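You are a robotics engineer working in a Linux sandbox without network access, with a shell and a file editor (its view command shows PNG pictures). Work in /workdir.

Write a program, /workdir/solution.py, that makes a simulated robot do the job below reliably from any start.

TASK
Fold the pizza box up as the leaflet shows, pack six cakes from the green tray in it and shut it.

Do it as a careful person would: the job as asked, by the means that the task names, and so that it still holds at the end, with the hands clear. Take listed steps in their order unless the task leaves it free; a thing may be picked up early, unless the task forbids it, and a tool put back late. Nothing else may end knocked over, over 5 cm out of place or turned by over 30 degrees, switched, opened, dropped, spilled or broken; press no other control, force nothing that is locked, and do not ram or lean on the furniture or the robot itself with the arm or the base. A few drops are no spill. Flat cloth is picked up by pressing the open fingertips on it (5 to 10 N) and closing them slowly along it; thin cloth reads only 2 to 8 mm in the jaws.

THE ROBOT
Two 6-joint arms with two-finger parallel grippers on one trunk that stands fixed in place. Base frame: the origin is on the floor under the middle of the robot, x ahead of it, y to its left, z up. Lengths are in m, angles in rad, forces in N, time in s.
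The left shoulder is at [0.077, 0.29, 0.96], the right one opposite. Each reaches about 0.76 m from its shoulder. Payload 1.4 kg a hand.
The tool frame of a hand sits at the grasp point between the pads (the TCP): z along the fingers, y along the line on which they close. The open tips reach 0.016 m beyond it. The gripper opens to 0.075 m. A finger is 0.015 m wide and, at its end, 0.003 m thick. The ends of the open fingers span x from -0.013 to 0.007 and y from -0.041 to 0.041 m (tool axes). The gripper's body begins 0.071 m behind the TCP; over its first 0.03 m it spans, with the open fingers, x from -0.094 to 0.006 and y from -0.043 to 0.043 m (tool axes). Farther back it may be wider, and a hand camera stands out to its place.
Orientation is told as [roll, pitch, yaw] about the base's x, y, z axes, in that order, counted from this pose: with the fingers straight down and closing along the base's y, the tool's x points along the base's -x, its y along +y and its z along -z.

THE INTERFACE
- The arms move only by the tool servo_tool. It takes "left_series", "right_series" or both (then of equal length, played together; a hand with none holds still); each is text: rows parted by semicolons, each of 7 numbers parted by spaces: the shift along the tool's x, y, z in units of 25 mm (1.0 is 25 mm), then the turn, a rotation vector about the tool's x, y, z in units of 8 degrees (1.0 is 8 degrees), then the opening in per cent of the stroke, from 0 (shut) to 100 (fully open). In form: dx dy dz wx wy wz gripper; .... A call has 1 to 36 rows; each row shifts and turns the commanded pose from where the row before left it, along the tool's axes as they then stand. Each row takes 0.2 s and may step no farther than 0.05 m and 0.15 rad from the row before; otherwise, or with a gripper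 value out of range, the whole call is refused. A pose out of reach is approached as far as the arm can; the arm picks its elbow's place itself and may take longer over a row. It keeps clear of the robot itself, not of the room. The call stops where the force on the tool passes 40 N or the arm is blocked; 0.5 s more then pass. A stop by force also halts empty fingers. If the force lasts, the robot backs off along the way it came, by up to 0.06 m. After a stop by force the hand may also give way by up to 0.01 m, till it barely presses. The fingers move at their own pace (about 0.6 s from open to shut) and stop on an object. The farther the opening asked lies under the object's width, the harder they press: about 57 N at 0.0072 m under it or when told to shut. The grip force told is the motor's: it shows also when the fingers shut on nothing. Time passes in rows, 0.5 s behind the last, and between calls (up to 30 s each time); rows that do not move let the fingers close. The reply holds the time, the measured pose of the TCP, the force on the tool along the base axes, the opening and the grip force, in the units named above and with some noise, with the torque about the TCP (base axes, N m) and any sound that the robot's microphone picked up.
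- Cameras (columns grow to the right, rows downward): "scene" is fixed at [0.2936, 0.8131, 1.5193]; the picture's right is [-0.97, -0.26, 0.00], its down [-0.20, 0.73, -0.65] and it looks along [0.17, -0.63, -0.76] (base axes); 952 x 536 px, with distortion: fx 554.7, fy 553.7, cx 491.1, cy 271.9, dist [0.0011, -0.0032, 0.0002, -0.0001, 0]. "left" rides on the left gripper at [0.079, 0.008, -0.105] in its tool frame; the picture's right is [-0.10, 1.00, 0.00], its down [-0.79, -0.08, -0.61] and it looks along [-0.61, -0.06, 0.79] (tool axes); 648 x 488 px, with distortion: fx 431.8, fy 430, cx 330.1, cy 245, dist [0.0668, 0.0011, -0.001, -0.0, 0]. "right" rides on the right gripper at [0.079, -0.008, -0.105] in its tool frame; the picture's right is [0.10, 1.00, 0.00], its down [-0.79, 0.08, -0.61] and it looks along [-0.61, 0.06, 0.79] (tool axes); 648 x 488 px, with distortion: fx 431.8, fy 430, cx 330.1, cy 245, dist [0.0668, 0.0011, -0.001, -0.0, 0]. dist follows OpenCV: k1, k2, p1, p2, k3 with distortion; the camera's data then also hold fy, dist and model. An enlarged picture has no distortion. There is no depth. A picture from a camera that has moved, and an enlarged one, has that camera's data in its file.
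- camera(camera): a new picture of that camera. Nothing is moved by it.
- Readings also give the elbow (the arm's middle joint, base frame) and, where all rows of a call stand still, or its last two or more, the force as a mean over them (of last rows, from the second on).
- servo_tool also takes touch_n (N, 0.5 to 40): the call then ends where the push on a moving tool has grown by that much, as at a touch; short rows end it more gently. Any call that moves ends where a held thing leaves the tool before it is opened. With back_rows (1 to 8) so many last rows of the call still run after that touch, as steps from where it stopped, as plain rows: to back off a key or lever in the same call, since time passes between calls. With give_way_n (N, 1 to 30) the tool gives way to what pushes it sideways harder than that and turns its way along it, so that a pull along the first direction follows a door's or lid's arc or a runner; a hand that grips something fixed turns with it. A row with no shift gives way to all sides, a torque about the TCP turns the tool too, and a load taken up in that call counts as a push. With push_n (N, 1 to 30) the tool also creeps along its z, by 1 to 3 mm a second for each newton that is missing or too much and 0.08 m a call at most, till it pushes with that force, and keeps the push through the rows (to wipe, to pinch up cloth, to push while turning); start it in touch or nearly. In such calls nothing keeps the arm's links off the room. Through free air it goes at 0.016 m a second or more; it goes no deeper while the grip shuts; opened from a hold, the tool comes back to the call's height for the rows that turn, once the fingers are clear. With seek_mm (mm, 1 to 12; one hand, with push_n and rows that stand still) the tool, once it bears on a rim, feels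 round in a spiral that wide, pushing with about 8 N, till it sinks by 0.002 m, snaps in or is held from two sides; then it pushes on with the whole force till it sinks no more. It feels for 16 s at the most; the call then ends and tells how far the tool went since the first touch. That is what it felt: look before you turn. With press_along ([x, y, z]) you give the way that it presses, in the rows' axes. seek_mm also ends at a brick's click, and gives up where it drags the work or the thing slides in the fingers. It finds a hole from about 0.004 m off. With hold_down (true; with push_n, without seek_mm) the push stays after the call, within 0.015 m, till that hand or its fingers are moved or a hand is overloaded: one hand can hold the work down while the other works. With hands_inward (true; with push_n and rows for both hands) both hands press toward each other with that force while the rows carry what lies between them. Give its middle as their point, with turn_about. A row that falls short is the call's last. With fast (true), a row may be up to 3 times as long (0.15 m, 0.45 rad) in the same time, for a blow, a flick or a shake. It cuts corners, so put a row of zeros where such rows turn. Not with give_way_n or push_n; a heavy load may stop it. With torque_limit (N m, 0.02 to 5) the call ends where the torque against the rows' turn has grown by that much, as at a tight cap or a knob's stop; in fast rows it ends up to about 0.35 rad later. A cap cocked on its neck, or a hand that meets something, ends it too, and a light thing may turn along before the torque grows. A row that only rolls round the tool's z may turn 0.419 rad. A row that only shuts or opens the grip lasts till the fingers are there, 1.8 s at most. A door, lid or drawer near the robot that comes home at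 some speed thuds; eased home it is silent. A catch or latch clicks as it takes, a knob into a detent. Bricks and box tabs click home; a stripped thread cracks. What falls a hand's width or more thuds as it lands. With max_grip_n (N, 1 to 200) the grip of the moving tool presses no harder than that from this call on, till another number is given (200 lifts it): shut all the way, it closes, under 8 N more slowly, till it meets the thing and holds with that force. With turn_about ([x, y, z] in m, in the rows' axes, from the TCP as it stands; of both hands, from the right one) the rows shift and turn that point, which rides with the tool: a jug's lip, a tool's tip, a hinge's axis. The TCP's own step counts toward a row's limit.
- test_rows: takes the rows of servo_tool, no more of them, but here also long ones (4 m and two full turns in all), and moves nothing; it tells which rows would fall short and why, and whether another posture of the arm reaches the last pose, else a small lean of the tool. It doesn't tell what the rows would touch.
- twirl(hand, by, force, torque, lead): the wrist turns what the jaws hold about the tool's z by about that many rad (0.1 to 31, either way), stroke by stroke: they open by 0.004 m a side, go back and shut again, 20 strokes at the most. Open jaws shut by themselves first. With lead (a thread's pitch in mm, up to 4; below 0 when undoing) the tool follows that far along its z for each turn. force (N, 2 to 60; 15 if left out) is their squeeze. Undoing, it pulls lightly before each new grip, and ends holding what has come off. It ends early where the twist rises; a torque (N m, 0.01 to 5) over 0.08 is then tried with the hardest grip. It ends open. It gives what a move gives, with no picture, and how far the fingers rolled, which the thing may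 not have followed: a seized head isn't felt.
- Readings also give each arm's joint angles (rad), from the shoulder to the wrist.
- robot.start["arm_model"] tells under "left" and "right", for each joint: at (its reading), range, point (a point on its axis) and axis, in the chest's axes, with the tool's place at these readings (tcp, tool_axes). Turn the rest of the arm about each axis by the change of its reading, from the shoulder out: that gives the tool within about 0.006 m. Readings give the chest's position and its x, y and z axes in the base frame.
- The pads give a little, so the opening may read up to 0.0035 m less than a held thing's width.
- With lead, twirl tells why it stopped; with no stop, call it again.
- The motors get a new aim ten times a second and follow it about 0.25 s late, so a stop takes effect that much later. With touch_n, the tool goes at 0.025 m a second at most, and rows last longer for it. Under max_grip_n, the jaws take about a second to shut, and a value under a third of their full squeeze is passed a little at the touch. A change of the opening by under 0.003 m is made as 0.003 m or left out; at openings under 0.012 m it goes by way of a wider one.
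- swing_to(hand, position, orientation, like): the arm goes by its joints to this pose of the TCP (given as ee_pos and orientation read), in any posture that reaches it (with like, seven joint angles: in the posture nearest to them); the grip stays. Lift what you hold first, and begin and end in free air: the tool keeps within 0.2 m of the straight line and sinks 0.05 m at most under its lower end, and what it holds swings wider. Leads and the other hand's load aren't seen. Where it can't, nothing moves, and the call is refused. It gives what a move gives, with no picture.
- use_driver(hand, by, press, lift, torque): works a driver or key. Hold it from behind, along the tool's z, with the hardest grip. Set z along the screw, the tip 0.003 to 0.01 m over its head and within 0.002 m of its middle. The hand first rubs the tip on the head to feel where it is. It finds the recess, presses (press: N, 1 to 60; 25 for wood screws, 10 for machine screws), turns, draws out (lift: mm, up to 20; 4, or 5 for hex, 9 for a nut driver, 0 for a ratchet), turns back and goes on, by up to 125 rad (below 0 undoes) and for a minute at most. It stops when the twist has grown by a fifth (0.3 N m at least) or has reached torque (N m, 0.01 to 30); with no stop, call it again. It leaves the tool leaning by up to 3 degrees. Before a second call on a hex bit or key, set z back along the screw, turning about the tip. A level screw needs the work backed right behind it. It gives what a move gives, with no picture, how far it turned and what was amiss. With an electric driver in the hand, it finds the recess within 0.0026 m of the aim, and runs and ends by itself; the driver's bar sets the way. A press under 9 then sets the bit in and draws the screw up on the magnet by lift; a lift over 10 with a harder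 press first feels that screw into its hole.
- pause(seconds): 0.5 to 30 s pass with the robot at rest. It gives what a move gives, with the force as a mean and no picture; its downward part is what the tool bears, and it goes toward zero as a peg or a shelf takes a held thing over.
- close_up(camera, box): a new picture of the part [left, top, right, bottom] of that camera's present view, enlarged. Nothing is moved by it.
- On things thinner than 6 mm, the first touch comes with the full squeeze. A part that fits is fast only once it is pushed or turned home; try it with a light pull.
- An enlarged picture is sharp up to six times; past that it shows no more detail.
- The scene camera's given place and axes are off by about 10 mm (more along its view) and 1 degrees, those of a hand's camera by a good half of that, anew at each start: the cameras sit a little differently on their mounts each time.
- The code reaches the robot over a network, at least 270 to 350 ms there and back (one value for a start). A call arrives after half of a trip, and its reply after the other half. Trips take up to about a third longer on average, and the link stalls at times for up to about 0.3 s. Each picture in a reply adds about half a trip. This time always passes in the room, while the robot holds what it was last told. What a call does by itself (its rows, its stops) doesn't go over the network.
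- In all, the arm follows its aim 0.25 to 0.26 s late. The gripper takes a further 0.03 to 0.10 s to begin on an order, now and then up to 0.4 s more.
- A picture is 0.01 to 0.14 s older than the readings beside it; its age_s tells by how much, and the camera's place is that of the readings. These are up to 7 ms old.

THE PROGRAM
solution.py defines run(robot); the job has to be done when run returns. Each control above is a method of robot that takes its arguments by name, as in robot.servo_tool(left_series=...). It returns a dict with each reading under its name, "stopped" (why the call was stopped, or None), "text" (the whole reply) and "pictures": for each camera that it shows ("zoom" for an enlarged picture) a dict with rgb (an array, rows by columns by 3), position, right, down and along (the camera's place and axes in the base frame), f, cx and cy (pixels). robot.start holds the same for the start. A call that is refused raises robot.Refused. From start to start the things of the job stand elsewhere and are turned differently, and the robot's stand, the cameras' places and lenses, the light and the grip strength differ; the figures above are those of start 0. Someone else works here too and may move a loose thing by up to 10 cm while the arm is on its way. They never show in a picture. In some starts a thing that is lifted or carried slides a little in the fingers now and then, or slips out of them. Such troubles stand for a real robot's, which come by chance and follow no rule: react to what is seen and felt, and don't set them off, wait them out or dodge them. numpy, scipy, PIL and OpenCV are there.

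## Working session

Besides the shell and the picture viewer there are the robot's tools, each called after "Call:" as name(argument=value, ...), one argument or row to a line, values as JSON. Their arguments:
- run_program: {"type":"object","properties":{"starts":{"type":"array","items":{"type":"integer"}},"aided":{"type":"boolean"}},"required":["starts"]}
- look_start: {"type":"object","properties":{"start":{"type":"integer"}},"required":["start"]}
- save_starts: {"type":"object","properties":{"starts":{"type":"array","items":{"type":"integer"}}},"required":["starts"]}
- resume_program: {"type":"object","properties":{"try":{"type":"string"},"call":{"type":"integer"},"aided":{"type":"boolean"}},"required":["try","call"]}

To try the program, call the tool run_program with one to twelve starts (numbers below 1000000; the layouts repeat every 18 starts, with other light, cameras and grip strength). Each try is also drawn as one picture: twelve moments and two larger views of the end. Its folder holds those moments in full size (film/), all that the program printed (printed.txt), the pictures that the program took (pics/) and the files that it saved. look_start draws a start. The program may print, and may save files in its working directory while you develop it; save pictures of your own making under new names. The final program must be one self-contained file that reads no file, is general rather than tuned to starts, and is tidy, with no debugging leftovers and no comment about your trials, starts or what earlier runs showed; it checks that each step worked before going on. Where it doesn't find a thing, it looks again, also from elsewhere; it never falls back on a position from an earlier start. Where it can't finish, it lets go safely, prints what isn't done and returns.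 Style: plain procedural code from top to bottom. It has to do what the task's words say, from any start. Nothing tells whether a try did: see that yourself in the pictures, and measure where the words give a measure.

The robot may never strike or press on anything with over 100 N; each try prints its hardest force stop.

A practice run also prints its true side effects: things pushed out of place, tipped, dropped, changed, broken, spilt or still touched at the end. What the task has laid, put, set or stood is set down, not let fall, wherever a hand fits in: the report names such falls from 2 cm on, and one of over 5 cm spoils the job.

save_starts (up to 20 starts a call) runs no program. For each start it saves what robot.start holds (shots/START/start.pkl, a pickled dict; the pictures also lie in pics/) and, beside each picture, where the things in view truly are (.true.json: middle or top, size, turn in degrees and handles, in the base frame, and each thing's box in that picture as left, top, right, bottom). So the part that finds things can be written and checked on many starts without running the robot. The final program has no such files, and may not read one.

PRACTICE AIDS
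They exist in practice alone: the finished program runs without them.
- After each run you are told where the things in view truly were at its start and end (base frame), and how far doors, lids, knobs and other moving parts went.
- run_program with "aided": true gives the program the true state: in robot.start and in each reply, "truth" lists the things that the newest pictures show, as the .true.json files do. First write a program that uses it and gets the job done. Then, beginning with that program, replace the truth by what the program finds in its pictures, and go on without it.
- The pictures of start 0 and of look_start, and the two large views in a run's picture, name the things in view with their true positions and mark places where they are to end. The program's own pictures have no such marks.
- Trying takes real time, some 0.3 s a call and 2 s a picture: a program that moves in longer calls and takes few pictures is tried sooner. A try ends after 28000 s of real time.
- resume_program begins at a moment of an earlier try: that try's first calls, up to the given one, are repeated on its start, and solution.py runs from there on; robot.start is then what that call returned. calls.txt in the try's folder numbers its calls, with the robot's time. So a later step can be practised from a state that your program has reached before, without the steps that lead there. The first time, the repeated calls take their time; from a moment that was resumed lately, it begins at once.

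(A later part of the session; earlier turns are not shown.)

Call:
run_program(
  starts=[1,8,9,14,0,3,17,15],
  aided=true,
)

```text
start 1: the program ran to its end; ended at 1688 s after 561 calls; force stops 1, the hardest at 40 N; side effects: none; picture: runs/077_start1/film.png
truly, at the start (base frame, m): pizza box middle [0.507, 0.235, 0.741], turned 19.0 degrees; cake middle [0.546, -0.131, 0.758], turned -91.0 degrees; pizza box inside top [0.506, 0.236, 0.743], turned 19.0 degrees; cake middle [0.623, -0.212, 0.758], turned -91.0 degrees; cake middle [0.467, -0.21, 0.758], turned -91.0 degrees; cake middle [0.624, -0.132, 0.758], turned -91.0 degrees; cake middle [0.468, -0.13, 0.758], turned -91.0 degrees; cake middle [0.545, -0.211, 0.758], turned -91.0 degrees; pizza box left side middle [0.387, 0.192, 0.741], turned to 0.0 degrees (shut 90.0, open 0.0); pizza box left front ear middle [0.423, 0.091, 0.741], turned to -0.0 degrees (shut 90.0, open 0.0); pizza box left back ear middle [0.351, 0.293, 0.741], turned to 0.0 degrees (shut 90.0, open 0.0); green tray middle [0.545, -0.171, 0.747], turned -91.0 degrees; pizza box front wall middle [0.542, 0.133, 0.741], turned to -0.0 degrees (shut 90.0, open 0.0); pizza box wall top middle [0.552, 0.106, 0.741], turned to -0.0 degrees (shut 90.0, open 0.0); pizza box back wall middle [0.471, 0.336, 0.741], turned to -0.0 degrees (shut 90.0, open 0.0); pizza box left lid wing middle [0.326, 0.396, 0.741], turned to 0.0 degrees (shut 90.0, open 0.0)
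truly, at the end (base frame, m): pizza box middle [0.472, 0.228, 0.741], turned -4.0 degrees; cake middle [0.546, -0.131, 0.758], turned -91.0 degrees; pizza box inside top [0.472, 0.229, 0.743], turned -4.0 degrees; cake middle [0.623, -0.212, 0.758], turned -91.0 degrees; cake middle [0.467, -0.21, 0.758], turned -91.0 degrees; cake middle [0.624, -0.132, 0.758], turned -91.0 degrees; cake middle [0.468, -0.13, 0.758], turned -91.0 degrees; cake middle [0.545, -0.211, 0.758], turned -91.0 degrees; pizza box left lid wing middle [0.37, 0.448, 0.742], turned to 0.4 degrees (shut 90.0, open 0.0); pizza box lid flap middle [0.493, 0.534, 0.742], turned to 0.3 degrees (shut 90.0, open 0.0); pizza box lid middle [0.486, 0.436, 0.741], turned to -0.0 degrees (shut 90.0, open 0.0); pizza box left side middle [0.364, 0.235, 0.766], turned to 74.3 degrees (shut 90.0, open 0.0); pizza box back wall middle [0.479, 0.335, 0.741], turned to 0.0 degrees (shut 90.0, open 0.0); green tray middle [0.545, -0.171, 0.747], turned -91.0 degrees; pizza box right lid wing middle [0.603, 0.432, 0.742], turned to 0.8 degrees (shut 90.0, open 0.0)
truly, parts that move: pizza box left side turns from 90 (shut) to 0 (open) degrees: 0 at the start, -0.1 to 159.3 on the way, 74.3 at the end; pizza box left front ear turns from 90 (shut) to 0 (open) degrees: -0 at the start, -70.8 to 141.9 on the way, 6.3 at the end; pizza box left back ear turns from 90 (shut) to 0 (open) degrees: 0 at the start, -41.9 to 0.2 on the way, -11.5 at the end; pizza box front wall turns from 90 (shut) to 0 (open) degrees: -0 at the start, -7.8 to 84.5 on the way, 3.4 at the end; pizza box wall top turns from 90 (shut) to 0 (open) degrees: -0 at the start, -1.6 to 7.8 on the way, -0.7 at the end; pizza box back wall turns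 from 90 (shut) to 0 (open) degrees: -0 at the start, -1.9 to 8.2 on the way, 0 at the end; pizza box left lid wing turns from 90 (shut) to 0 (open) degrees: 0 at the start, 0 to 0.6 on the way, 0.4 at the end; pizza box inner wall turns from 90 (shut) to 0 (open) degrees: -0 at the start, -1.3 to 7 on the way, -0.3 at the end
raise the front wall and roll it over ['AGAIN folding the far side', 'AGAIN folding the near front ear', 'TROUBLE stopped in row 9 (right hand): the force on the tool', 'AGAIN folding the far front ear', 'TROUBLE stopped in row 12 (right hand): the arm was blocked;', 'TROUBLE the inner wall did not go down', 'AGAIN rolling over the front wall', 'TROUBLE the inner wall did not go down'] 11

start 8: the program ran to its end; ended at 2541 s after 830 calls; force stops 0; side effects: none; picture: runs/077_start8/film.png
truly, at the start (base frame, m): pizza box middle [0.434, 0.252, 0.741], turned 27.0 degrees; cake middle [0.398, -0.003, 0.758], turned 121.0 degrees; pizza box inside top [0.434, 0.253, 0.743], turned 27.0 degrees; cake middle [0.264, -0.083, 0.758], turned 121.0 degrees; cake middle [0.372, -0.112, 0.758], turned 121.0 degrees; cake middle [0.439, -0.072, 0.758], turned 121.0 degrees; cake middle [0.331, -0.043, 0.758], turned 121.0 degrees; cake middle [0.305, -0.152, 0.758], turned 121.0 degrees; pizza box left side middle [0.321, 0.195, 0.741], turned to 0.0 degrees (shut 90.0, open 0.0); green tray middle [0.351, -0.077, 0.747], turned 121.0 degrees; pizza box left front ear middle [0.369, 0.099, 0.741], turned to -0.0 degrees (shut 90.0, open 0.0); pizza box left back ear middle [0.273, 0.291, 0.741], turned to 0.0 degrees (shut 90.0, open 0.0); pizza box front wall middle [0.482, 0.156, 0.741], turned to -0.0 degrees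 (shut 90.0, open 0.0); pizza box wall top middle [0.495, 0.13, 0.741], turned to -0.0 degrees (shut 90.0, open 0.0); pizza box back wall middle [0.386, 0.348, 0.741], turned to -0.0 degrees (shut 90.0, open 0.0); pizza box inner wall middle [0.508, 0.105, 0.741], turned to -0.0 degrees (shut 90.0, open 0.0)
truly, at the end (base frame, m): pizza box back wall middle [0.415, 0.271, 0.767], turned to 87.7 degrees (shut 90.0, open 0.0); pizza box left lid wing middle [0.328, 0.183, 0.769], turned to 92.1 degrees (shut 90.0, open 0.0); pizza box left side middle [0.323, 0.178, 0.767], turned to 90.8 degrees (shut 90.0, open 0.0); pizza box lid middle [0.423, 0.196, 0.789], turned to 94.8 degrees (shut 90.0, open 0.0); green tray middle [0.348, -0.078, 0.747], turned 123.0 degrees
truly, parts that move: pizza box left side turns from 90 (shut) to 0 (open) degrees: 0 at the start, 0 to 159.3 on the way, 90.8 at the end; pizza box left front ear turns from 90 (shut) to 0 (open) degrees: -0 at the start, -69.7 to 136.3 on the way, 89.6 at the end; pizza box left back ear turns from 90 (shut) to 0 (open) degrees: 0 at the start, -73.3 to 155.4 on the way, 89.5 at the end; pizza box front wall turns from 90 (shut) to 0 (open) degrees: -0 at the start, -2.3 to 91.8 on the way, 89.5 at the end; pizza box wall top turns from 90 (shut) to 0 (open) degrees: -0 at the start, -0.4 to 95 on the way, 80.8 at the end; pizza box back wall turns from 90 (shut) to 0 (open) degrees: -0 at the start, -1.8 to 90.5 on the way, 87.7 at the end; pizza box inner wall turns from 90 (shut) to 0 (open) degrees: -0 at the start, -0 to 114 on the way, 98.3 at the end; pizza box right side turns from 90 (shut) to 0 (open) degrees: 0 at the start, 0 to 156.1 on the way, 89.7 at the end
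DONE ['TROUBLE stopped in row 18 (right hand): the arm was blocked ', 'TROUBLE stopped in row 36 (right hand): the arm was blocked;', 'AGAIN folding the near front ear', 'TROUBLE stopped in row 12 (right hand): the arm was blocked;', 'TROUBLE stopped in row 17 (right hand): the arm was blocked;', 'AGAIN raising the lid', 'TROUBLE stopped in row 9 (right hand): the arm was blocked; ', 'AGAIN packing the cakes'] 10

start 9: the program ran to its end; ended at 1301 s after 437 calls; force stops 1, the hardest at 40 N; side effects: none; picture: runs/077_start9/film.png
truly, at the start (base frame, m): pizza box middle [0.457, 0.042, 0.741], turned -20.0 degrees; cake middle [0.406, -0.223, 0.758], turned -116.0 degrees; pizza box inside top [0.458, 0.044, 0.743], turned -20.0 degrees; cake middle [0.547, -0.29, 0.758], turned -116.0 degrees; cake middle [0.442, -0.329, 0.758], turned -116.0 degrees; cake middle [0.513, -0.363, 0.758], turned -116.0 degrees; cake middle [0.477, -0.257, 0.758], turned -116.0 degrees; cake middle [0.372, -0.295, 0.758], turned -116.0 degrees; pizza box left front ear middle [0.3, -0.014, 0.741], turned to -0.0 degrees (shut 90.0, open 0.0); pizza box left side middle [0.338, 0.086, 0.741], turned to 0.0 degrees (shut 90.0, open 0.0); pizza box front wall middle [0.42, -0.059, 0.741], turned to -0.0 degrees (shut 90.0, open 0.0); pizza box wall top middle [0.409, -0.086, 0.741], turned to -0.0 degrees (shut 90.0, open 0.0); pizza box inner wall middle [0.4, -0.112, 0.741], turned to -0.0 degrees (shut 90.0, open 0.0); pizza box left back ear middle [0.375, 0.186, 0.741], turned to 0.0 degrees (shut 90.0, open 0.0); green tray middle [0.459, -0.293, 0.747], turned -116.0 degrees; pizza box back wall middle [0.494, 0.143, 0.741], turned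 to -0.0 degrees (shut 90.0, open 0.0)
truly, at the end (base frame, m): pizza box middle [0.415, 0.218, 0.742], turned 1.0 degrees; cake middle [0.406, -0.223, 0.758], turned -116.0 degrees; pizza box inside top [0.415, 0.22, 0.743], turned 1.0 degrees; cake middle [0.547, -0.29, 0.758], turned -116.0 degrees; cake middle [0.442, -0.329, 0.758], turned -116.0 degrees; cake middle [0.513, -0.363, 0.758], turned -116.0 degrees; cake middle [0.477, -0.257, 0.758], turned -116.0 degrees; cake middle [0.372, -0.295, 0.758], turned -116.0 degrees; pizza box left back ear middle [0.3, 0.322, 0.765], turned to -12.0 degrees (shut 90.0, open 0.0); pizza box lid middle [0.411, 0.427, 0.741], turned to 0.0 degrees (shut 90.0, open 0.0); green tray middle [0.459, -0.293, 0.747], turned -116.0 degrees; pizza box back wall middle [0.413, 0.325, 0.742], turned to -0.0 degrees (shut 90.0, open 0.0); pizza box left side middle [0.308, 0.216, 0.767], turned to 77.7 degrees (shut 90.0, open 0.0); pizza box right lid wing middle [0.527, 0.433, 0.742], turned to 0.9 degrees (shut 90.0, open 0.0); pizza box right back ear middle [0.533, 0.323, 0.764], turned to -31.6 degrees (shut 90.0, open 0.0)
truly, parts that move: pizza box left front ear turns from 90 (shut) to 0 (open) degrees: -0 at the start, -76.5 to 139.1 on the way, 43.9 at the end; pizza box left side turns from 90 (shut) to 0 (open) degrees: 0 at the start, 0 to 160.3 on the way, 77.7 at the end; pizza box front wall turns from 90 (shut) to 0 (open) degrees: -0 at the start, -2 to 85.5 on the way, 11.6 at the end; pizza box wall top turns from 90 (shut) to 0 (open) degrees: -0 at the start, -1.5 to 7.5 on the way, -0.7 at the end; pizza box inner wall turns from 90 (shut) to 0 (open) degrees: -0 at the start, -1 to 6.7 on the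 way, -0.3 at the end; pizza box left back ear turns from 90 (shut) to 0 (open) degrees: 0 at the start, -43.7 to 0.2 on the way, -12 at the end; pizza box back wall turns from 90 (shut) to 0 (open) degrees: -0 at the start, -1.8 to 8.3 on the way, -0 at the end; pizza box right side turns from 90 (shut) to 0 (open) degrees: 0 at the start, 0 to 155.6 on the way, 81.3 at the end
raise the front wall and roll it over ['TROUBLE the inner wall did not go down', 'AGAIN rolling over the front wall', 'AGAIN rolling over the front wall', 'TROUBLE stopped in row 6 (right hand): the force on the tool', 'AGAIN rolling over the front wall', 'TROUBLE final rolling over the front wall'] 6

start 14: the program ran to its end; ended at 422 s after 157 calls; force stops 0; side effects: none; picture: runs/077_start14/film.png
truly, at the start (base frame, m): pizza box middle [0.398, 0.276, 0.741], turned -9.0 degrees; cake middle [0.426, -0.203, 0.758], turned 89.0 degrees; pizza box inside top [0.398, 0.277, 0.743], turned -9.0 degrees; cake middle [0.504, -0.205, 0.758], turned 89.0 degrees; cake middle [0.428, -0.123, 0.758], turned 89.0 degrees; cake middle [0.35, -0.121, 0.758], turned 89.0 degrees; cake middle [0.348, -0.201, 0.758], turned 89.0 degrees; cake middle [0.506, -0.125, 0.758], turned 89.0 degrees; pizza box inner wall middle [0.371, 0.113, 0.741], turned to -0.0 degrees (shut 90.0, open 0.0); pizza box wall top middle [0.376, 0.141, 0.741], turned to -0.0 degrees (shut 90.0, open 0.0); green tray middle [0.427, -0.163, 0.747], turned 89.0 degrees; pizza box front wall middle [0.381, 0.17, 0.741], turned to -0.0 degrees (shut 90.0, open 0.0); pizza box left front ear middle [0.255, 0.19, 0.741], turned to -0.0 degrees (shut 90.0, open 0.0); pizza box right front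 ear middle [0.506, 0.149, 0.741], turned to -0.0 degrees (shut 90.0, open 0.0); pizza box left side middle [0.273, 0.296, 0.741], turned to 0.0 degrees (shut 90.0, open 0.0); pizza box right side middle [0.524, 0.255, 0.741], turned to 0.0 degrees (shut 90.0, open 0.0)
truly, at the end (base frame, m): pizza box middle [0.388, 0.228, 0.741], turned -3.0 degrees; cake middle [0.426, -0.203, 0.758], turned 89.0 degrees; pizza box inside top [0.388, 0.23, 0.743], turned -3.0 degrees; cake middle [0.504, -0.205, 0.758], turned 89.0 degrees; cake middle [0.428, -0.123, 0.758], turned 89.0 degrees; cake middle [0.35, -0.121, 0.758], turned 89.0 degrees; cake middle [0.348, -0.201, 0.758], turned 89.0 degrees; cake middle [0.506, -0.125, 0.758], turned 89.0 degrees; pizza box left lid wing middle [0.283, 0.447, 0.742], turned to 1.3 degrees (shut 90.0, open 0.0); pizza box left back ear middle [0.267, 0.342, 0.745], turned to 0.2 degrees (shut 90.0, open 0.0); pizza box lid flap middle [0.405, 0.534, 0.742], turned to 0.0 degrees (shut 90.0, open 0.0); pizza box lid middle [0.4, 0.437, 0.741], turned to -0.0 degrees (shut 90.0, open 0.0); pizza box back wall middle [0.394, 0.335, 0.741], turned to 0.0 degrees (shut 90.0, open 0.0); pizza box left side middle [0.261, 0.235, 0.745], turned to 8.7 degrees (shut 90.0, open 0.0); green tray middle [0.427, -0.163, 0.747], turned 89.0 degrees; pizza box right lid wing middle [0.516, 0.433, 0.742], turned to 0.6 degrees (shut 90.0, open 0.0)
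truly, parts that move: pizza box inner wall turns from 90 (shut) to 0 (open) degrees: -0 at the start, -0 to -0 on the way, -0 at the end; pizza box wall top turns from 90 (shut) to 0 (open) degrees: -0 at the start, -0 to -0 on the way, 0 at the end; pizza box front wall turns from 90 (shut) to 0 (open) degrees: -0 at the start, -0 to 2.4 on the way, 0.3 at the end; pizza box left front ear turns from 90 (shut) to 0 (open) degrees: -0 at the start, -0 to 0.1 on the way, 0.1 at the end; pizza box right front ear turns from 90 (shut) to 0 (open) degrees: -0 at the start, -0 to 0.1 on the way, 0.1 at the end; pizza box left side turns from 90 (shut) to 0 (open) degrees: 0 at the start, 0 to 31.3 on the way, 8.7 at the end; pizza box right side turns from 90 (shut) to 0 (open) degrees: 0 at the start, 0 to 5.2 on the way, 0 at the end; pizza box left back ear turns from 90 (shut) to 0 (open) degrees: 0 at the start, 0 to 0.2 on the way, 0.2 at the end
fold up the sides ['TROUBLE stopped in row 3 (right hand): the arm was blocked (', 'AGAIN folding the far side', 'TROUBLE stopped in row 8 (right hand): the arm was blocked (', 'AGAIN folding the far side', 'TROUBLE stopped in row 8 (right hand): the arm was blocked (', 'AGAIN folding the far side', 'TROUBLE stopped in row 8 (right hand): the arm was blocked (', 'TROUBLE final folding the far side'] 8

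start 0: the program ran to its end; ended at 1876 s after 597 calls; force stops 1, the hardest at 40 N; side effects: none; picture: runs/077_start0/film.png
truly, at the start (base frame, m): pizza box middle [0.414, 0.237, 0.741], turned -29.0 degrees; cake middle [0.389, -0.087, 0.758], turned 24.0 degrees; pizza box inside top [0.415, 0.238, 0.743], turned -29.0 degrees; cake middle [0.421, -0.158, 0.758], turned 24.0 degrees; cake middle [0.526, -0.197, 0.758], turned 24.0 degrees; cake middle [0.462, -0.054, 0.758], turned 24.0 degrees; cake middle [0.494, -0.125, 0.758], turned 24.0 degrees; cake middle [0.453, -0.229, 0.758], turned 24.0 degrees; pizza box wall top middle [0.347, 0.118, 0.741], turned to -0.0 degrees (shut 90.0, open 0.0); pizza box front wall middle [0.362, 0.143, 0.741], turned to -0.0 degrees (shut 90.0, open 0.0); pizza box inner wall middle [0.334, 0.093, 0.741], turned to -0.0 degrees (shut 90.0, open 0.0); pizza box left front ear middle [0.25, 0.205, 0.741], turned to -0.0 degrees (shut 90.0, open 0.0); pizza box left side middle [0.303, 0.299, 0.741], turned to 0.0 degrees (shut 90.0, open 0.0); pizza box right front ear middle [0.472, 0.081, 0.741], turned to -0.0 degrees (shut 90.0, open 0.0); pizza box right side middle [0.525, 0.175, 0.741], turned to 0.0 degrees (shut 90.0, open 0.0); pizza box back wall middle [0.466, 0.33, 0.741], turned to -0.0 degrees (shut 90.0, open 0.0)
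truly, at the end (base frame, m): pizza box middle [0.428, 0.263, 0.742], turned 8.0 degrees; cake middle [0.389, -0.087, 0.758], turned 24.0 degrees; pizza box inside top [0.428, 0.265, 0.743], turned 8.0 degrees; cake middle [0.421, -0.158, 0.758], turned 24.0 degrees; cake middle [0.526, -0.197, 0.758], turned 24.0 degrees; cake middle [0.462, -0.054, 0.758], turned 24.0 degrees; cake middle [0.494, -0.125, 0.758], turned 24.0 degrees; cake middle [0.453, -0.229, 0.758], turned 24.0 degrees; pizza box left lid wing middle [0.282, 0.456, 0.742], turned to 0.7 degrees (shut 90.0, open 0.0); pizza box lid middle [0.398, 0.47, 0.741], turned to 0.0 degrees (shut 90.0, open 0.0); pizza box lid flap middle [0.383, 0.566, 0.742], turned to 0.3 degrees (shut 90.0, open 0.0); pizza box back wall middle [0.412, 0.369, 0.741], turned to -0.0 degrees (shut 90.0, open 0.0); pizza box left side middle [0.323, 0.248, 0.767], turned to 80.4 degrees (shut 90.0, open 0.0); pizza box right lid wing middle [0.513, 0.49, 0.742], turned to 0.8 degrees (shut 90.0, open 0.0); pizza box right back ear middle [0.533, 0.38, 0.766], turned to -39.7 degrees (shut 90.0, open 0.0); green tray middle [0.457, -0.142, 0.747], turned 24.0 degrees
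truly, parts that move: pizza box wall top turns from 90 (shut) to 0 (open) degrees: -0 at the start, -1.8 to 8.4 on the way, -0.7 at the end; pizza box front wall turns from 90 (shut) to 0 (open) degrees: -0 at the start, -3.3 to 79.4 on the way, 6.9 at the end; pizza box inner wall turns from 90 (shut) to 0 (open) degrees: -0 at the start, -1.4 to 7.3 on the way, -0.2 at the end; pizza box left front ear turns from 90 (shut) to 0 (open) degrees: -0 at the start, -44.1 to 140.3 on the way, 25.9 at the end; pizza box left side turns from 90 (shut) to 0 (open) degrees: 0 at the start, 0 to 159.9 on the way, 80.4 at the end; pizza box right front ear turns from 90 (shut) to 0 (open) degrees: -0 at the start, -72 to 139.8 on the way, 82.7 at the end; pizza box right side turns from 90 (shut) to 0 (open) degrees: 0 at the start, 0 to 158.9 on the way, 86.9 at the end; pizza box back wall turns from 90 (shut) to 0 (open) degrees: -0 at the start, -1.8 to 8.3 on the way, -0 at the end
raise the front wall and roll it over ['TROUBLE stopped in row 7 (right hand): the force on the tool', 'AGAIN folding the far front ear', 'TROUBLE the inner wall did not go down', 'AGAIN rolling over the front wall', 'TROUBLE the inner wall did not go down', 'AGAIN rolling over the front wall', 'AGAIN rolling over the front wall', 'TROUBLE final rolling over the front wall'] 8

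start 3: the program ran to its end; ended at 1448 s after 468 calls; force stops 0; side effects: none; picture: runs/077_start3/film.png
truly, at the start (base frame, m): pizza box middle [0.435, 0.186, 0.741], turned 6.0 degrees; cake middle [0.452, -0.251, 0.758], turned -1.0 degrees; pizza box inside top [0.435, 0.188, 0.743], turned 6.0 degrees; cake middle [0.454, -0.173, 0.758], turned -1.0 degrees; cake middle [0.376, -0.093, 0.758], turned -1.0 degrees; cake middle [0.374, -0.171, 0.758], turned -1.0 degrees; cake middle [0.372, -0.249, 0.758], turned -1.0 degrees; cake middle [0.456, -0.095, 0.758], turned -1.0 degrees; green tray middle [0.414, -0.172, 0.747], turned -1.0 degrees; pizza box left front ear middle [0.32, 0.066, 0.741], turned to -0.0 degrees (shut 90.0, open 0.0); pizza box left side middle [0.308, 0.173, 0.741], turned to 0.0 degrees (shut 90.0, open 0.0); pizza box front wall middle [0.446, 0.08, 0.741], turned to -0.0 degrees (shut 90.0, open 0.0); pizza box wall top middle [0.449, 0.051, 0.741], turned to -0.0 degrees (shut 90.0, open 0.0); pizza box left back ear middle [0.297, 0.279, 0.741], turned to 0.0 degrees (shut 90.0, open 0.0); pizza box inner wall middle [0.452, 0.023, 0.741], turned to -0.0 degrees (shut 90.0, open 0.0); pizza box back wall middle [0.424, 0.293, 0.741], turned to -0.0 degrees (shut 90.0, open 0.0)
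truly, at the end (base frame, m): pizza box middle [0.428, 0.253, 0.742], turned 0.0 degrees; cake middle [0.452, -0.251, 0.758], turned -1.0 degrees; pizza box inside top [0.428, 0.255, 0.743], turned 0.0 degrees; cake middle [0.454, -0.173, 0.758], turned -1.0 degrees; cake middle [0.376, -0.093, 0.758], turned -1.0 degrees; cake middle [0.374, -0.171, 0.758], turned -1.0 degrees; cake middle [0.372, -0.249, 0.758], turned -1.0 degrees; cake middle [0.456, -0.095, 0.758], turned -1.0 degrees; pizza box left lid wing middle [0.312, 0.466, 0.742], turned to 0.8 degrees (shut 90.0, open 0.0); pizza box lid middle [0.428, 0.462, 0.741], turned to 0.1 degrees (shut 90.0, open 0.0); pizza box lid flap middle [0.429, 0.56, 0.742], turned to 0.2 degrees (shut 90.0, open 0.0); pizza box back wall middle [0.428, 0.36, 0.742], turned to -0.1 degrees (shut 90.0, open 0.0); pizza box left side middle [0.319, 0.253, 0.766], turned to 74.9 degrees (shut 90.0, open 0.0); green tray middle [0.414, -0.172, 0.747], turned -1.0 degrees; pizza box right lid wing middle [0.545, 0.465, 0.742], turned to 1.1 degrees (shut 90.0, open 0.0); pizza box right back ear middle [0.547, 0.353, 0.767], turned to -38.4 degrees (shut 90.0, open 0.0)
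truly, parts that move: pizza box left front ear turns from 90 (shut) to 0 (open) degrees: -0 at the start, -76 to 138.8 on the way, 23.7 at the end; pizza box left side turns from 90 (shut) to 0 (open) degrees: 0 at the start, 0 to 160.1 on the way, 74.9 at the end; pizza box front wall turns from 90 (shut) to 0 (open) degrees: -0 at the start, -1.7 to 87.1 on the way, 8.5 at the end; pizza box wall top turns from 90 (shut) to 0 (open) degrees: -0 at the start, -1.7 to 8.7 on the way, -0.2 at the end; pizza box left back ear turns from 90 (shut) to 0 (open) degrees: 0 at the start, -43.3 to 0.1 on the way, -11.8 at the end; pizza box inner wall turns from 90 (shut) to 0 (open) degrees: -0 at the start, -1.2 to 7.7 on the way, -0.2 at the end; pizza box back wall turns from 90 (shut) to 0 (open) degrees: -0 at the start, -3.1 to 8.4 on the way, -0.1 at the end; pizza box right side turns from 90 (shut) to 0 (open) degrees: 0 at the start, 0 to 158.4 on the way, 91 at the end
raise the front wall and roll it over ['AGAIN folding the far front ear', 'TROUBLE the inner wall did not go down', 'AGAIN rolling over the front wall', 'TROUBLE the inner wall did not go down', 'AGAIN rolling over the front wall', 'AGAIN rolling over the front wall', 'TROUBLE final rolling over the front wall'] 7

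start 17: the program ran to its end; ended at 1529 s after 526 calls; force stops 0; side effects: none; picture: runs/077_start17/film.png
truly, at the start (base frame, m): pizza box middle [0.348, 0.176, 0.741], turned -9.0 degrees; cake middle [0.471, -0.21, 0.758], turned 103.0 degrees; pizza box inside top [0.348, 0.177, 0.743], turned -9.0 degrees; cake middle [0.453, -0.132, 0.758], turned 103.0 degrees; cake middle [0.318, -0.245, 0.758], turned 103.0 degrees; cake middle [0.394, -0.228, 0.758], turned 103.0 degrees; cake middle [0.301, -0.167, 0.758], turned 103.0 degrees; cake middle [0.377, -0.15, 0.758], turned 103.0 degrees; pizza box wall top middle [0.327, 0.041, 0.741], turned to -0.0 degrees (shut 90.0, open 0.0); pizza box inner wall middle [0.323, 0.013, 0.741], turned to -0.0 degrees (shut 90.0, open 0.0); pizza box front wall middle [0.332, 0.07, 0.741], turned to -0.0 degrees (shut 90.0, open 0.0); pizza box left front ear middle [0.206, 0.089, 0.741], turned to -0.0 degrees (shut 90.0, open 0.0); pizza box left side middle [0.222, 0.195, 0.741], turned to 0.0 degrees (shut 90.0, open 0.0); pizza box right front ear middle [0.457, 0.05, 0.741], turned to -0.0 degrees (shut 90.0, open 0.0); green tray middle [0.386, -0.189, 0.747], turned 103.0 degrees; pizza box right side middle [0.474, 0.156, 0.741], turned to 0.0 degrees (shut 90.0, open 0.0)
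truly, at the end (base frame, m): pizza box middle [0.364, 0.271, 0.741], turned 20.0 degrees; cake middle [0.471, -0.21, 0.758], turned 103.0 degrees; pizza box inside top [0.364, 0.273, 0.743], turned 20.0 degrees; cake middle [0.453, -0.132, 0.758], turned 103.0 degrees; cake middle [0.318, -0.245, 0.758], turned 103.0 degrees; cake middle [0.394, -0.228, 0.758], turned 103.0 degrees; cake middle [0.301, -0.167, 0.758], turned 103.0 degrees; cake middle [0.377, -0.15, 0.758], turned 103.0 degrees; pizza box lid flap middle [0.259, 0.559, 0.742], turned to 0.3 degrees (shut 90.0, open 0.0); pizza box lid middle [0.293, 0.468, 0.741], turned to -0.0 degrees (shut 90.0, open 0.0); pizza box left lid wing middle [0.182, 0.431, 0.742], turned to 0.7 degrees (shut 90.0, open 0.0); pizza box left back ear middle [0.217, 0.323, 0.767], turned to -42.0 degrees (shut 90.0, open 0.0); pizza box back wall middle [0.328, 0.372, 0.741], turned to 0.0 degrees (shut 90.0, open 0.0); pizza box right lid wing middle [0.401, 0.511, 0.742], turned to 0.7 degrees (shut 90.0, open 0.0); pizza box right back ear middle [0.434, 0.409, 0.765], turned to -12.1 degrees (shut 90.0, open 0.0); green tray middle [0.386, -0.189, 0.747], turned 103.0 degrees
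truly, parts that move: pizza box wall top turns from 90 (shut) to 0 (open) degrees: -0 at the start, -1.3 to 8.4 on the way, -1 at the end; pizza box inner wall turns from 90 (shut) to 0 (open) degrees: -0 at the start, -0.9 to 7.3 on the way, -0.9 at the end; pizza box front wall turns from 90 (shut) to 0 (open) degrees: -0 at the start, -9.4 to 88.7 on the way, 17.3 at the end; pizza box left front ear turns from 90 (shut) to 0 (open) degrees: -0 at the start, -75.2 to 141.7 on the way, 84.7 at the end; pizza box left side turns from 90 (shut) to 0 (open) degrees: 0 at the start, 0 to 159.8 on the way, 90.8 at the end; pizza box right front ear turns from 90 (shut) to 0 (open) degrees: -0 at the start, -72.9 to 128.6 on the way, 75.6 at the end; pizza box right side turns from 90 (shut) to 0 (open) degrees: 0 at the start, 0 to 159.1 on the way, 77.1 at the end; pizza box back wall turns from 90 (shut) to 0 (open) degrees: -0 at the start, -1.4 to 8.4 on the way, 0 at the end
raise the front wall and roll it over ['AGAIN folding the near front ear', 'AGAIN folding the far front ear', 'AGAIN rolling over the front wall', 'AGAIN rolling over the front wall', 'AGAIN rolling over the front wall', 'TROUBLE final rolling over the front wall'] 6

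start 15: the program ran to its end; ended at 1640 s after 528 calls; force stops 1, the hardest at 40 N; side effects: none; picture: runs/077_start15/film.png
truly, at the start (base frame, m): pizza box middle [0.48, 0.308, 0.741], turned 8.0 degrees; cake middle [0.551, -0.14, 0.758], turned -9.0 degrees; pizza box inside top [0.48, 0.31, 0.743], turned 8.0 degrees; cake middle [0.564, -0.063, 0.758], turned -9.0 degrees; cake middle [0.472, -0.128, 0.758], turned -9.0 degrees; cake middle [0.497, 0.027, 0.758], turned -9.0 degrees; cake middle [0.485, -0.05, 0.758], turned -9.0 degrees; pizza box left side middle [0.354, 0.29, 0.741], turned to 0.0 degrees (shut 90.0, open 0.0); pizza box left front ear middle [0.37, 0.183, 0.741], turned to -0.0 degrees (shut 90.0, open 0.0); pizza box left back ear middle [0.339, 0.395, 0.741], turned to 0.0 degrees (shut 90.0, open 0.0); pizza box front wall middle [0.496, 0.202, 0.741], turned to -0.0 degrees (shut 90.0, open 0.0); pizza box wall top middle [0.5, 0.174, 0.741], turned to -0.0 degrees (shut 90.0, open 0.0); pizza box inner wall middle [0.504, 0.146, 0.741], turned to -0.0 degrees (shut 90.0, open 0.0); pizza box back wall middle [0.464, 0.414, 0.741], turned to -0.0 degrees (shut 90.0, open 0.0); pizza box left lid wing middle [0.333, 0.501, 0.741], turned to 0.0 degrees (shut 90.0, open 0.0); pizza box right side middle [0.606, 0.327, 0.741], turned to 0.0 degrees (shut 90.0, open 0.0)
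truly, at the end (base frame, m): pizza box middle [0.389, 0.303, 0.742], turned 21.0 degrees; cake middle [0.551, -0.14, 0.758], turned -9.0 degrees; pizza box inside top [0.388, 0.305, 0.743], turned 21.0 degrees; cake middle [0.564, -0.063, 0.758], turned -9.0 degrees; cake middle [0.472, -0.128, 0.758], turned -9.0 degrees; cake middle [0.576, 0.014, 0.758], turned -9.0 degrees; cake middle [0.497, 0.027, 0.758], turned -9.0 degrees; cake middle [0.485, -0.05, 0.758], turned -9.0 degrees; pizza box left lid wing middle [0.204, 0.46, 0.742], turned to 0.2 degrees (shut 90.0, open 0.0); pizza box lid middle [0.314, 0.499, 0.741], turned to 0.0 degrees (shut 90.0, open 0.0); pizza box lid flap middle [0.279, 0.59, 0.742], turned to 0.0 degrees (shut 90.0, open 0.0); pizza box left back ear middle [0.244, 0.361, 0.764], turned to -11.2 degrees (shut 90.0, open 0.0); pizza box back wall middle [0.35, 0.403, 0.741], turned to -0.0 degrees (shut 90.0, open 0.0); pizza box right lid wing middle [0.422, 0.543, 0.742], turned to 0.8 degrees (shut 90.0, open 0.0); pizza box right back ear middle [0.464, 0.442, 0.765], turned to -32.4 degrees (shut 90.0, open 0.0); pizza box left side middle [0.286, 0.264, 0.766], turned to 71.9 degrees (shut 90.0, open 0.0)
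truly, parts that move: pizza box left side turns from 90 (shut) to 0 (open) degrees: 0 at the start, 0 to 145.5 on the way, 71.9 at the end; pizza box left front ear turns from 90 (shut) to 0 (open) degrees: -0 at the start, -25.9 to 140.8 on the way, 43.8 at the end; pizza box left back ear turns from 90 (shut) to 0 (open) degrees: 0 at the start, -25.9 to 0 on the way, -11.2 at the end; pizza box front wall turns from 90 (shut) to 0 (open) degrees: -0 at the start, -6.1 to 88.2 on the way, 11.7 at the end; pizza box wall top turns from 90 (shut) to 0 (open) degrees: -0 at the start, -1 to 8.6 on the way, -0.7 at the end; pizza box inner wall turns from 90 (shut) to 0 (open) degrees: -0 at the start, -0.4 to 7.6 on the way, -0.3 at the end; pizza box back wall turns from 90 (shut) to 0 (open) degrees: -0 at the start, -0.5 to 0.2 on the way, -0 at the end; pizza box left lid wing turns from 90 (shut) to 0 (open) degrees: 0 at the start, 0 to 0.4 on the way, 0.2 at the end
raise the front wall and roll it over ['AGAIN folding the far side', 'AGAIN folding the near front ear', 'AGAIN rolling over the front wall', 'AGAIN rolling over the front wall', 'TROUBLE stopped in row 7 (right hand): the force on the tool', 'AGAIN rolling over the front wall', 'TROUBLE final rolling over the front wall'] 7
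```

```bash
cd /workdir; wc -l dev/*.py; ls runs | tail -20
```

```text
   213 dev/act.py
    97 dev/card.py
   113 dev/dbg.py
     5 dev/e16.py
     6 dev/e17.py
    14 dev/e18.py
     7 dev/e19.py
     6 dev/e20.py
    27 dev/e21.py
     5 dev/e22.py
    11 dev/e23.py
     8 dev/e24.py
     6 dev/e25.py
     6 dev/e26.py
     7 dev/e27.py
     7 dev/e28.py
    15 dev/e29.py
     8 dev/e30.py
    23 dev/e31.py
    10 dev/e32.py
     8 dev/e33.py
     6 dev/e34.py
    16 dev/e35.py
    23 dev/e36.py
     4 dev/ed.py
    37 dev/ev.py
    13 dev/evs.py
    18 dev/flapgeo.py
    15 dev/full.py
    17 dev/geo.py
    65 dev/kin.py
    13 dev/lay.py
     6 dev/lg.py
   102 dev/main.py
    22 dev/mkset.py
    50 dev/mock.py
   163 dev/mot.py
    33 dev/old_pinch.py
    25 dev/old_wall.py
    31 dev/ov.py
    12 dev/plan.py
     6 dev/rl.py
    33 dev/scan.py
   302 dev/see.py
    70 dev/see2.py
    14 dev/sheet.py
   808 dev/two.py
   538 dev/two_v1.py
    19 dev/util.py
  3063 total
074_start13
074_start3
074_start6
075_start13
076_start0
076_start1
076_start13
076_start14
076_start17
076_start3
076_start8
076_start9
077_start0
077_start1
077_start14
077_start15
077_start17
077_start3
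077_start8
077_start9
```

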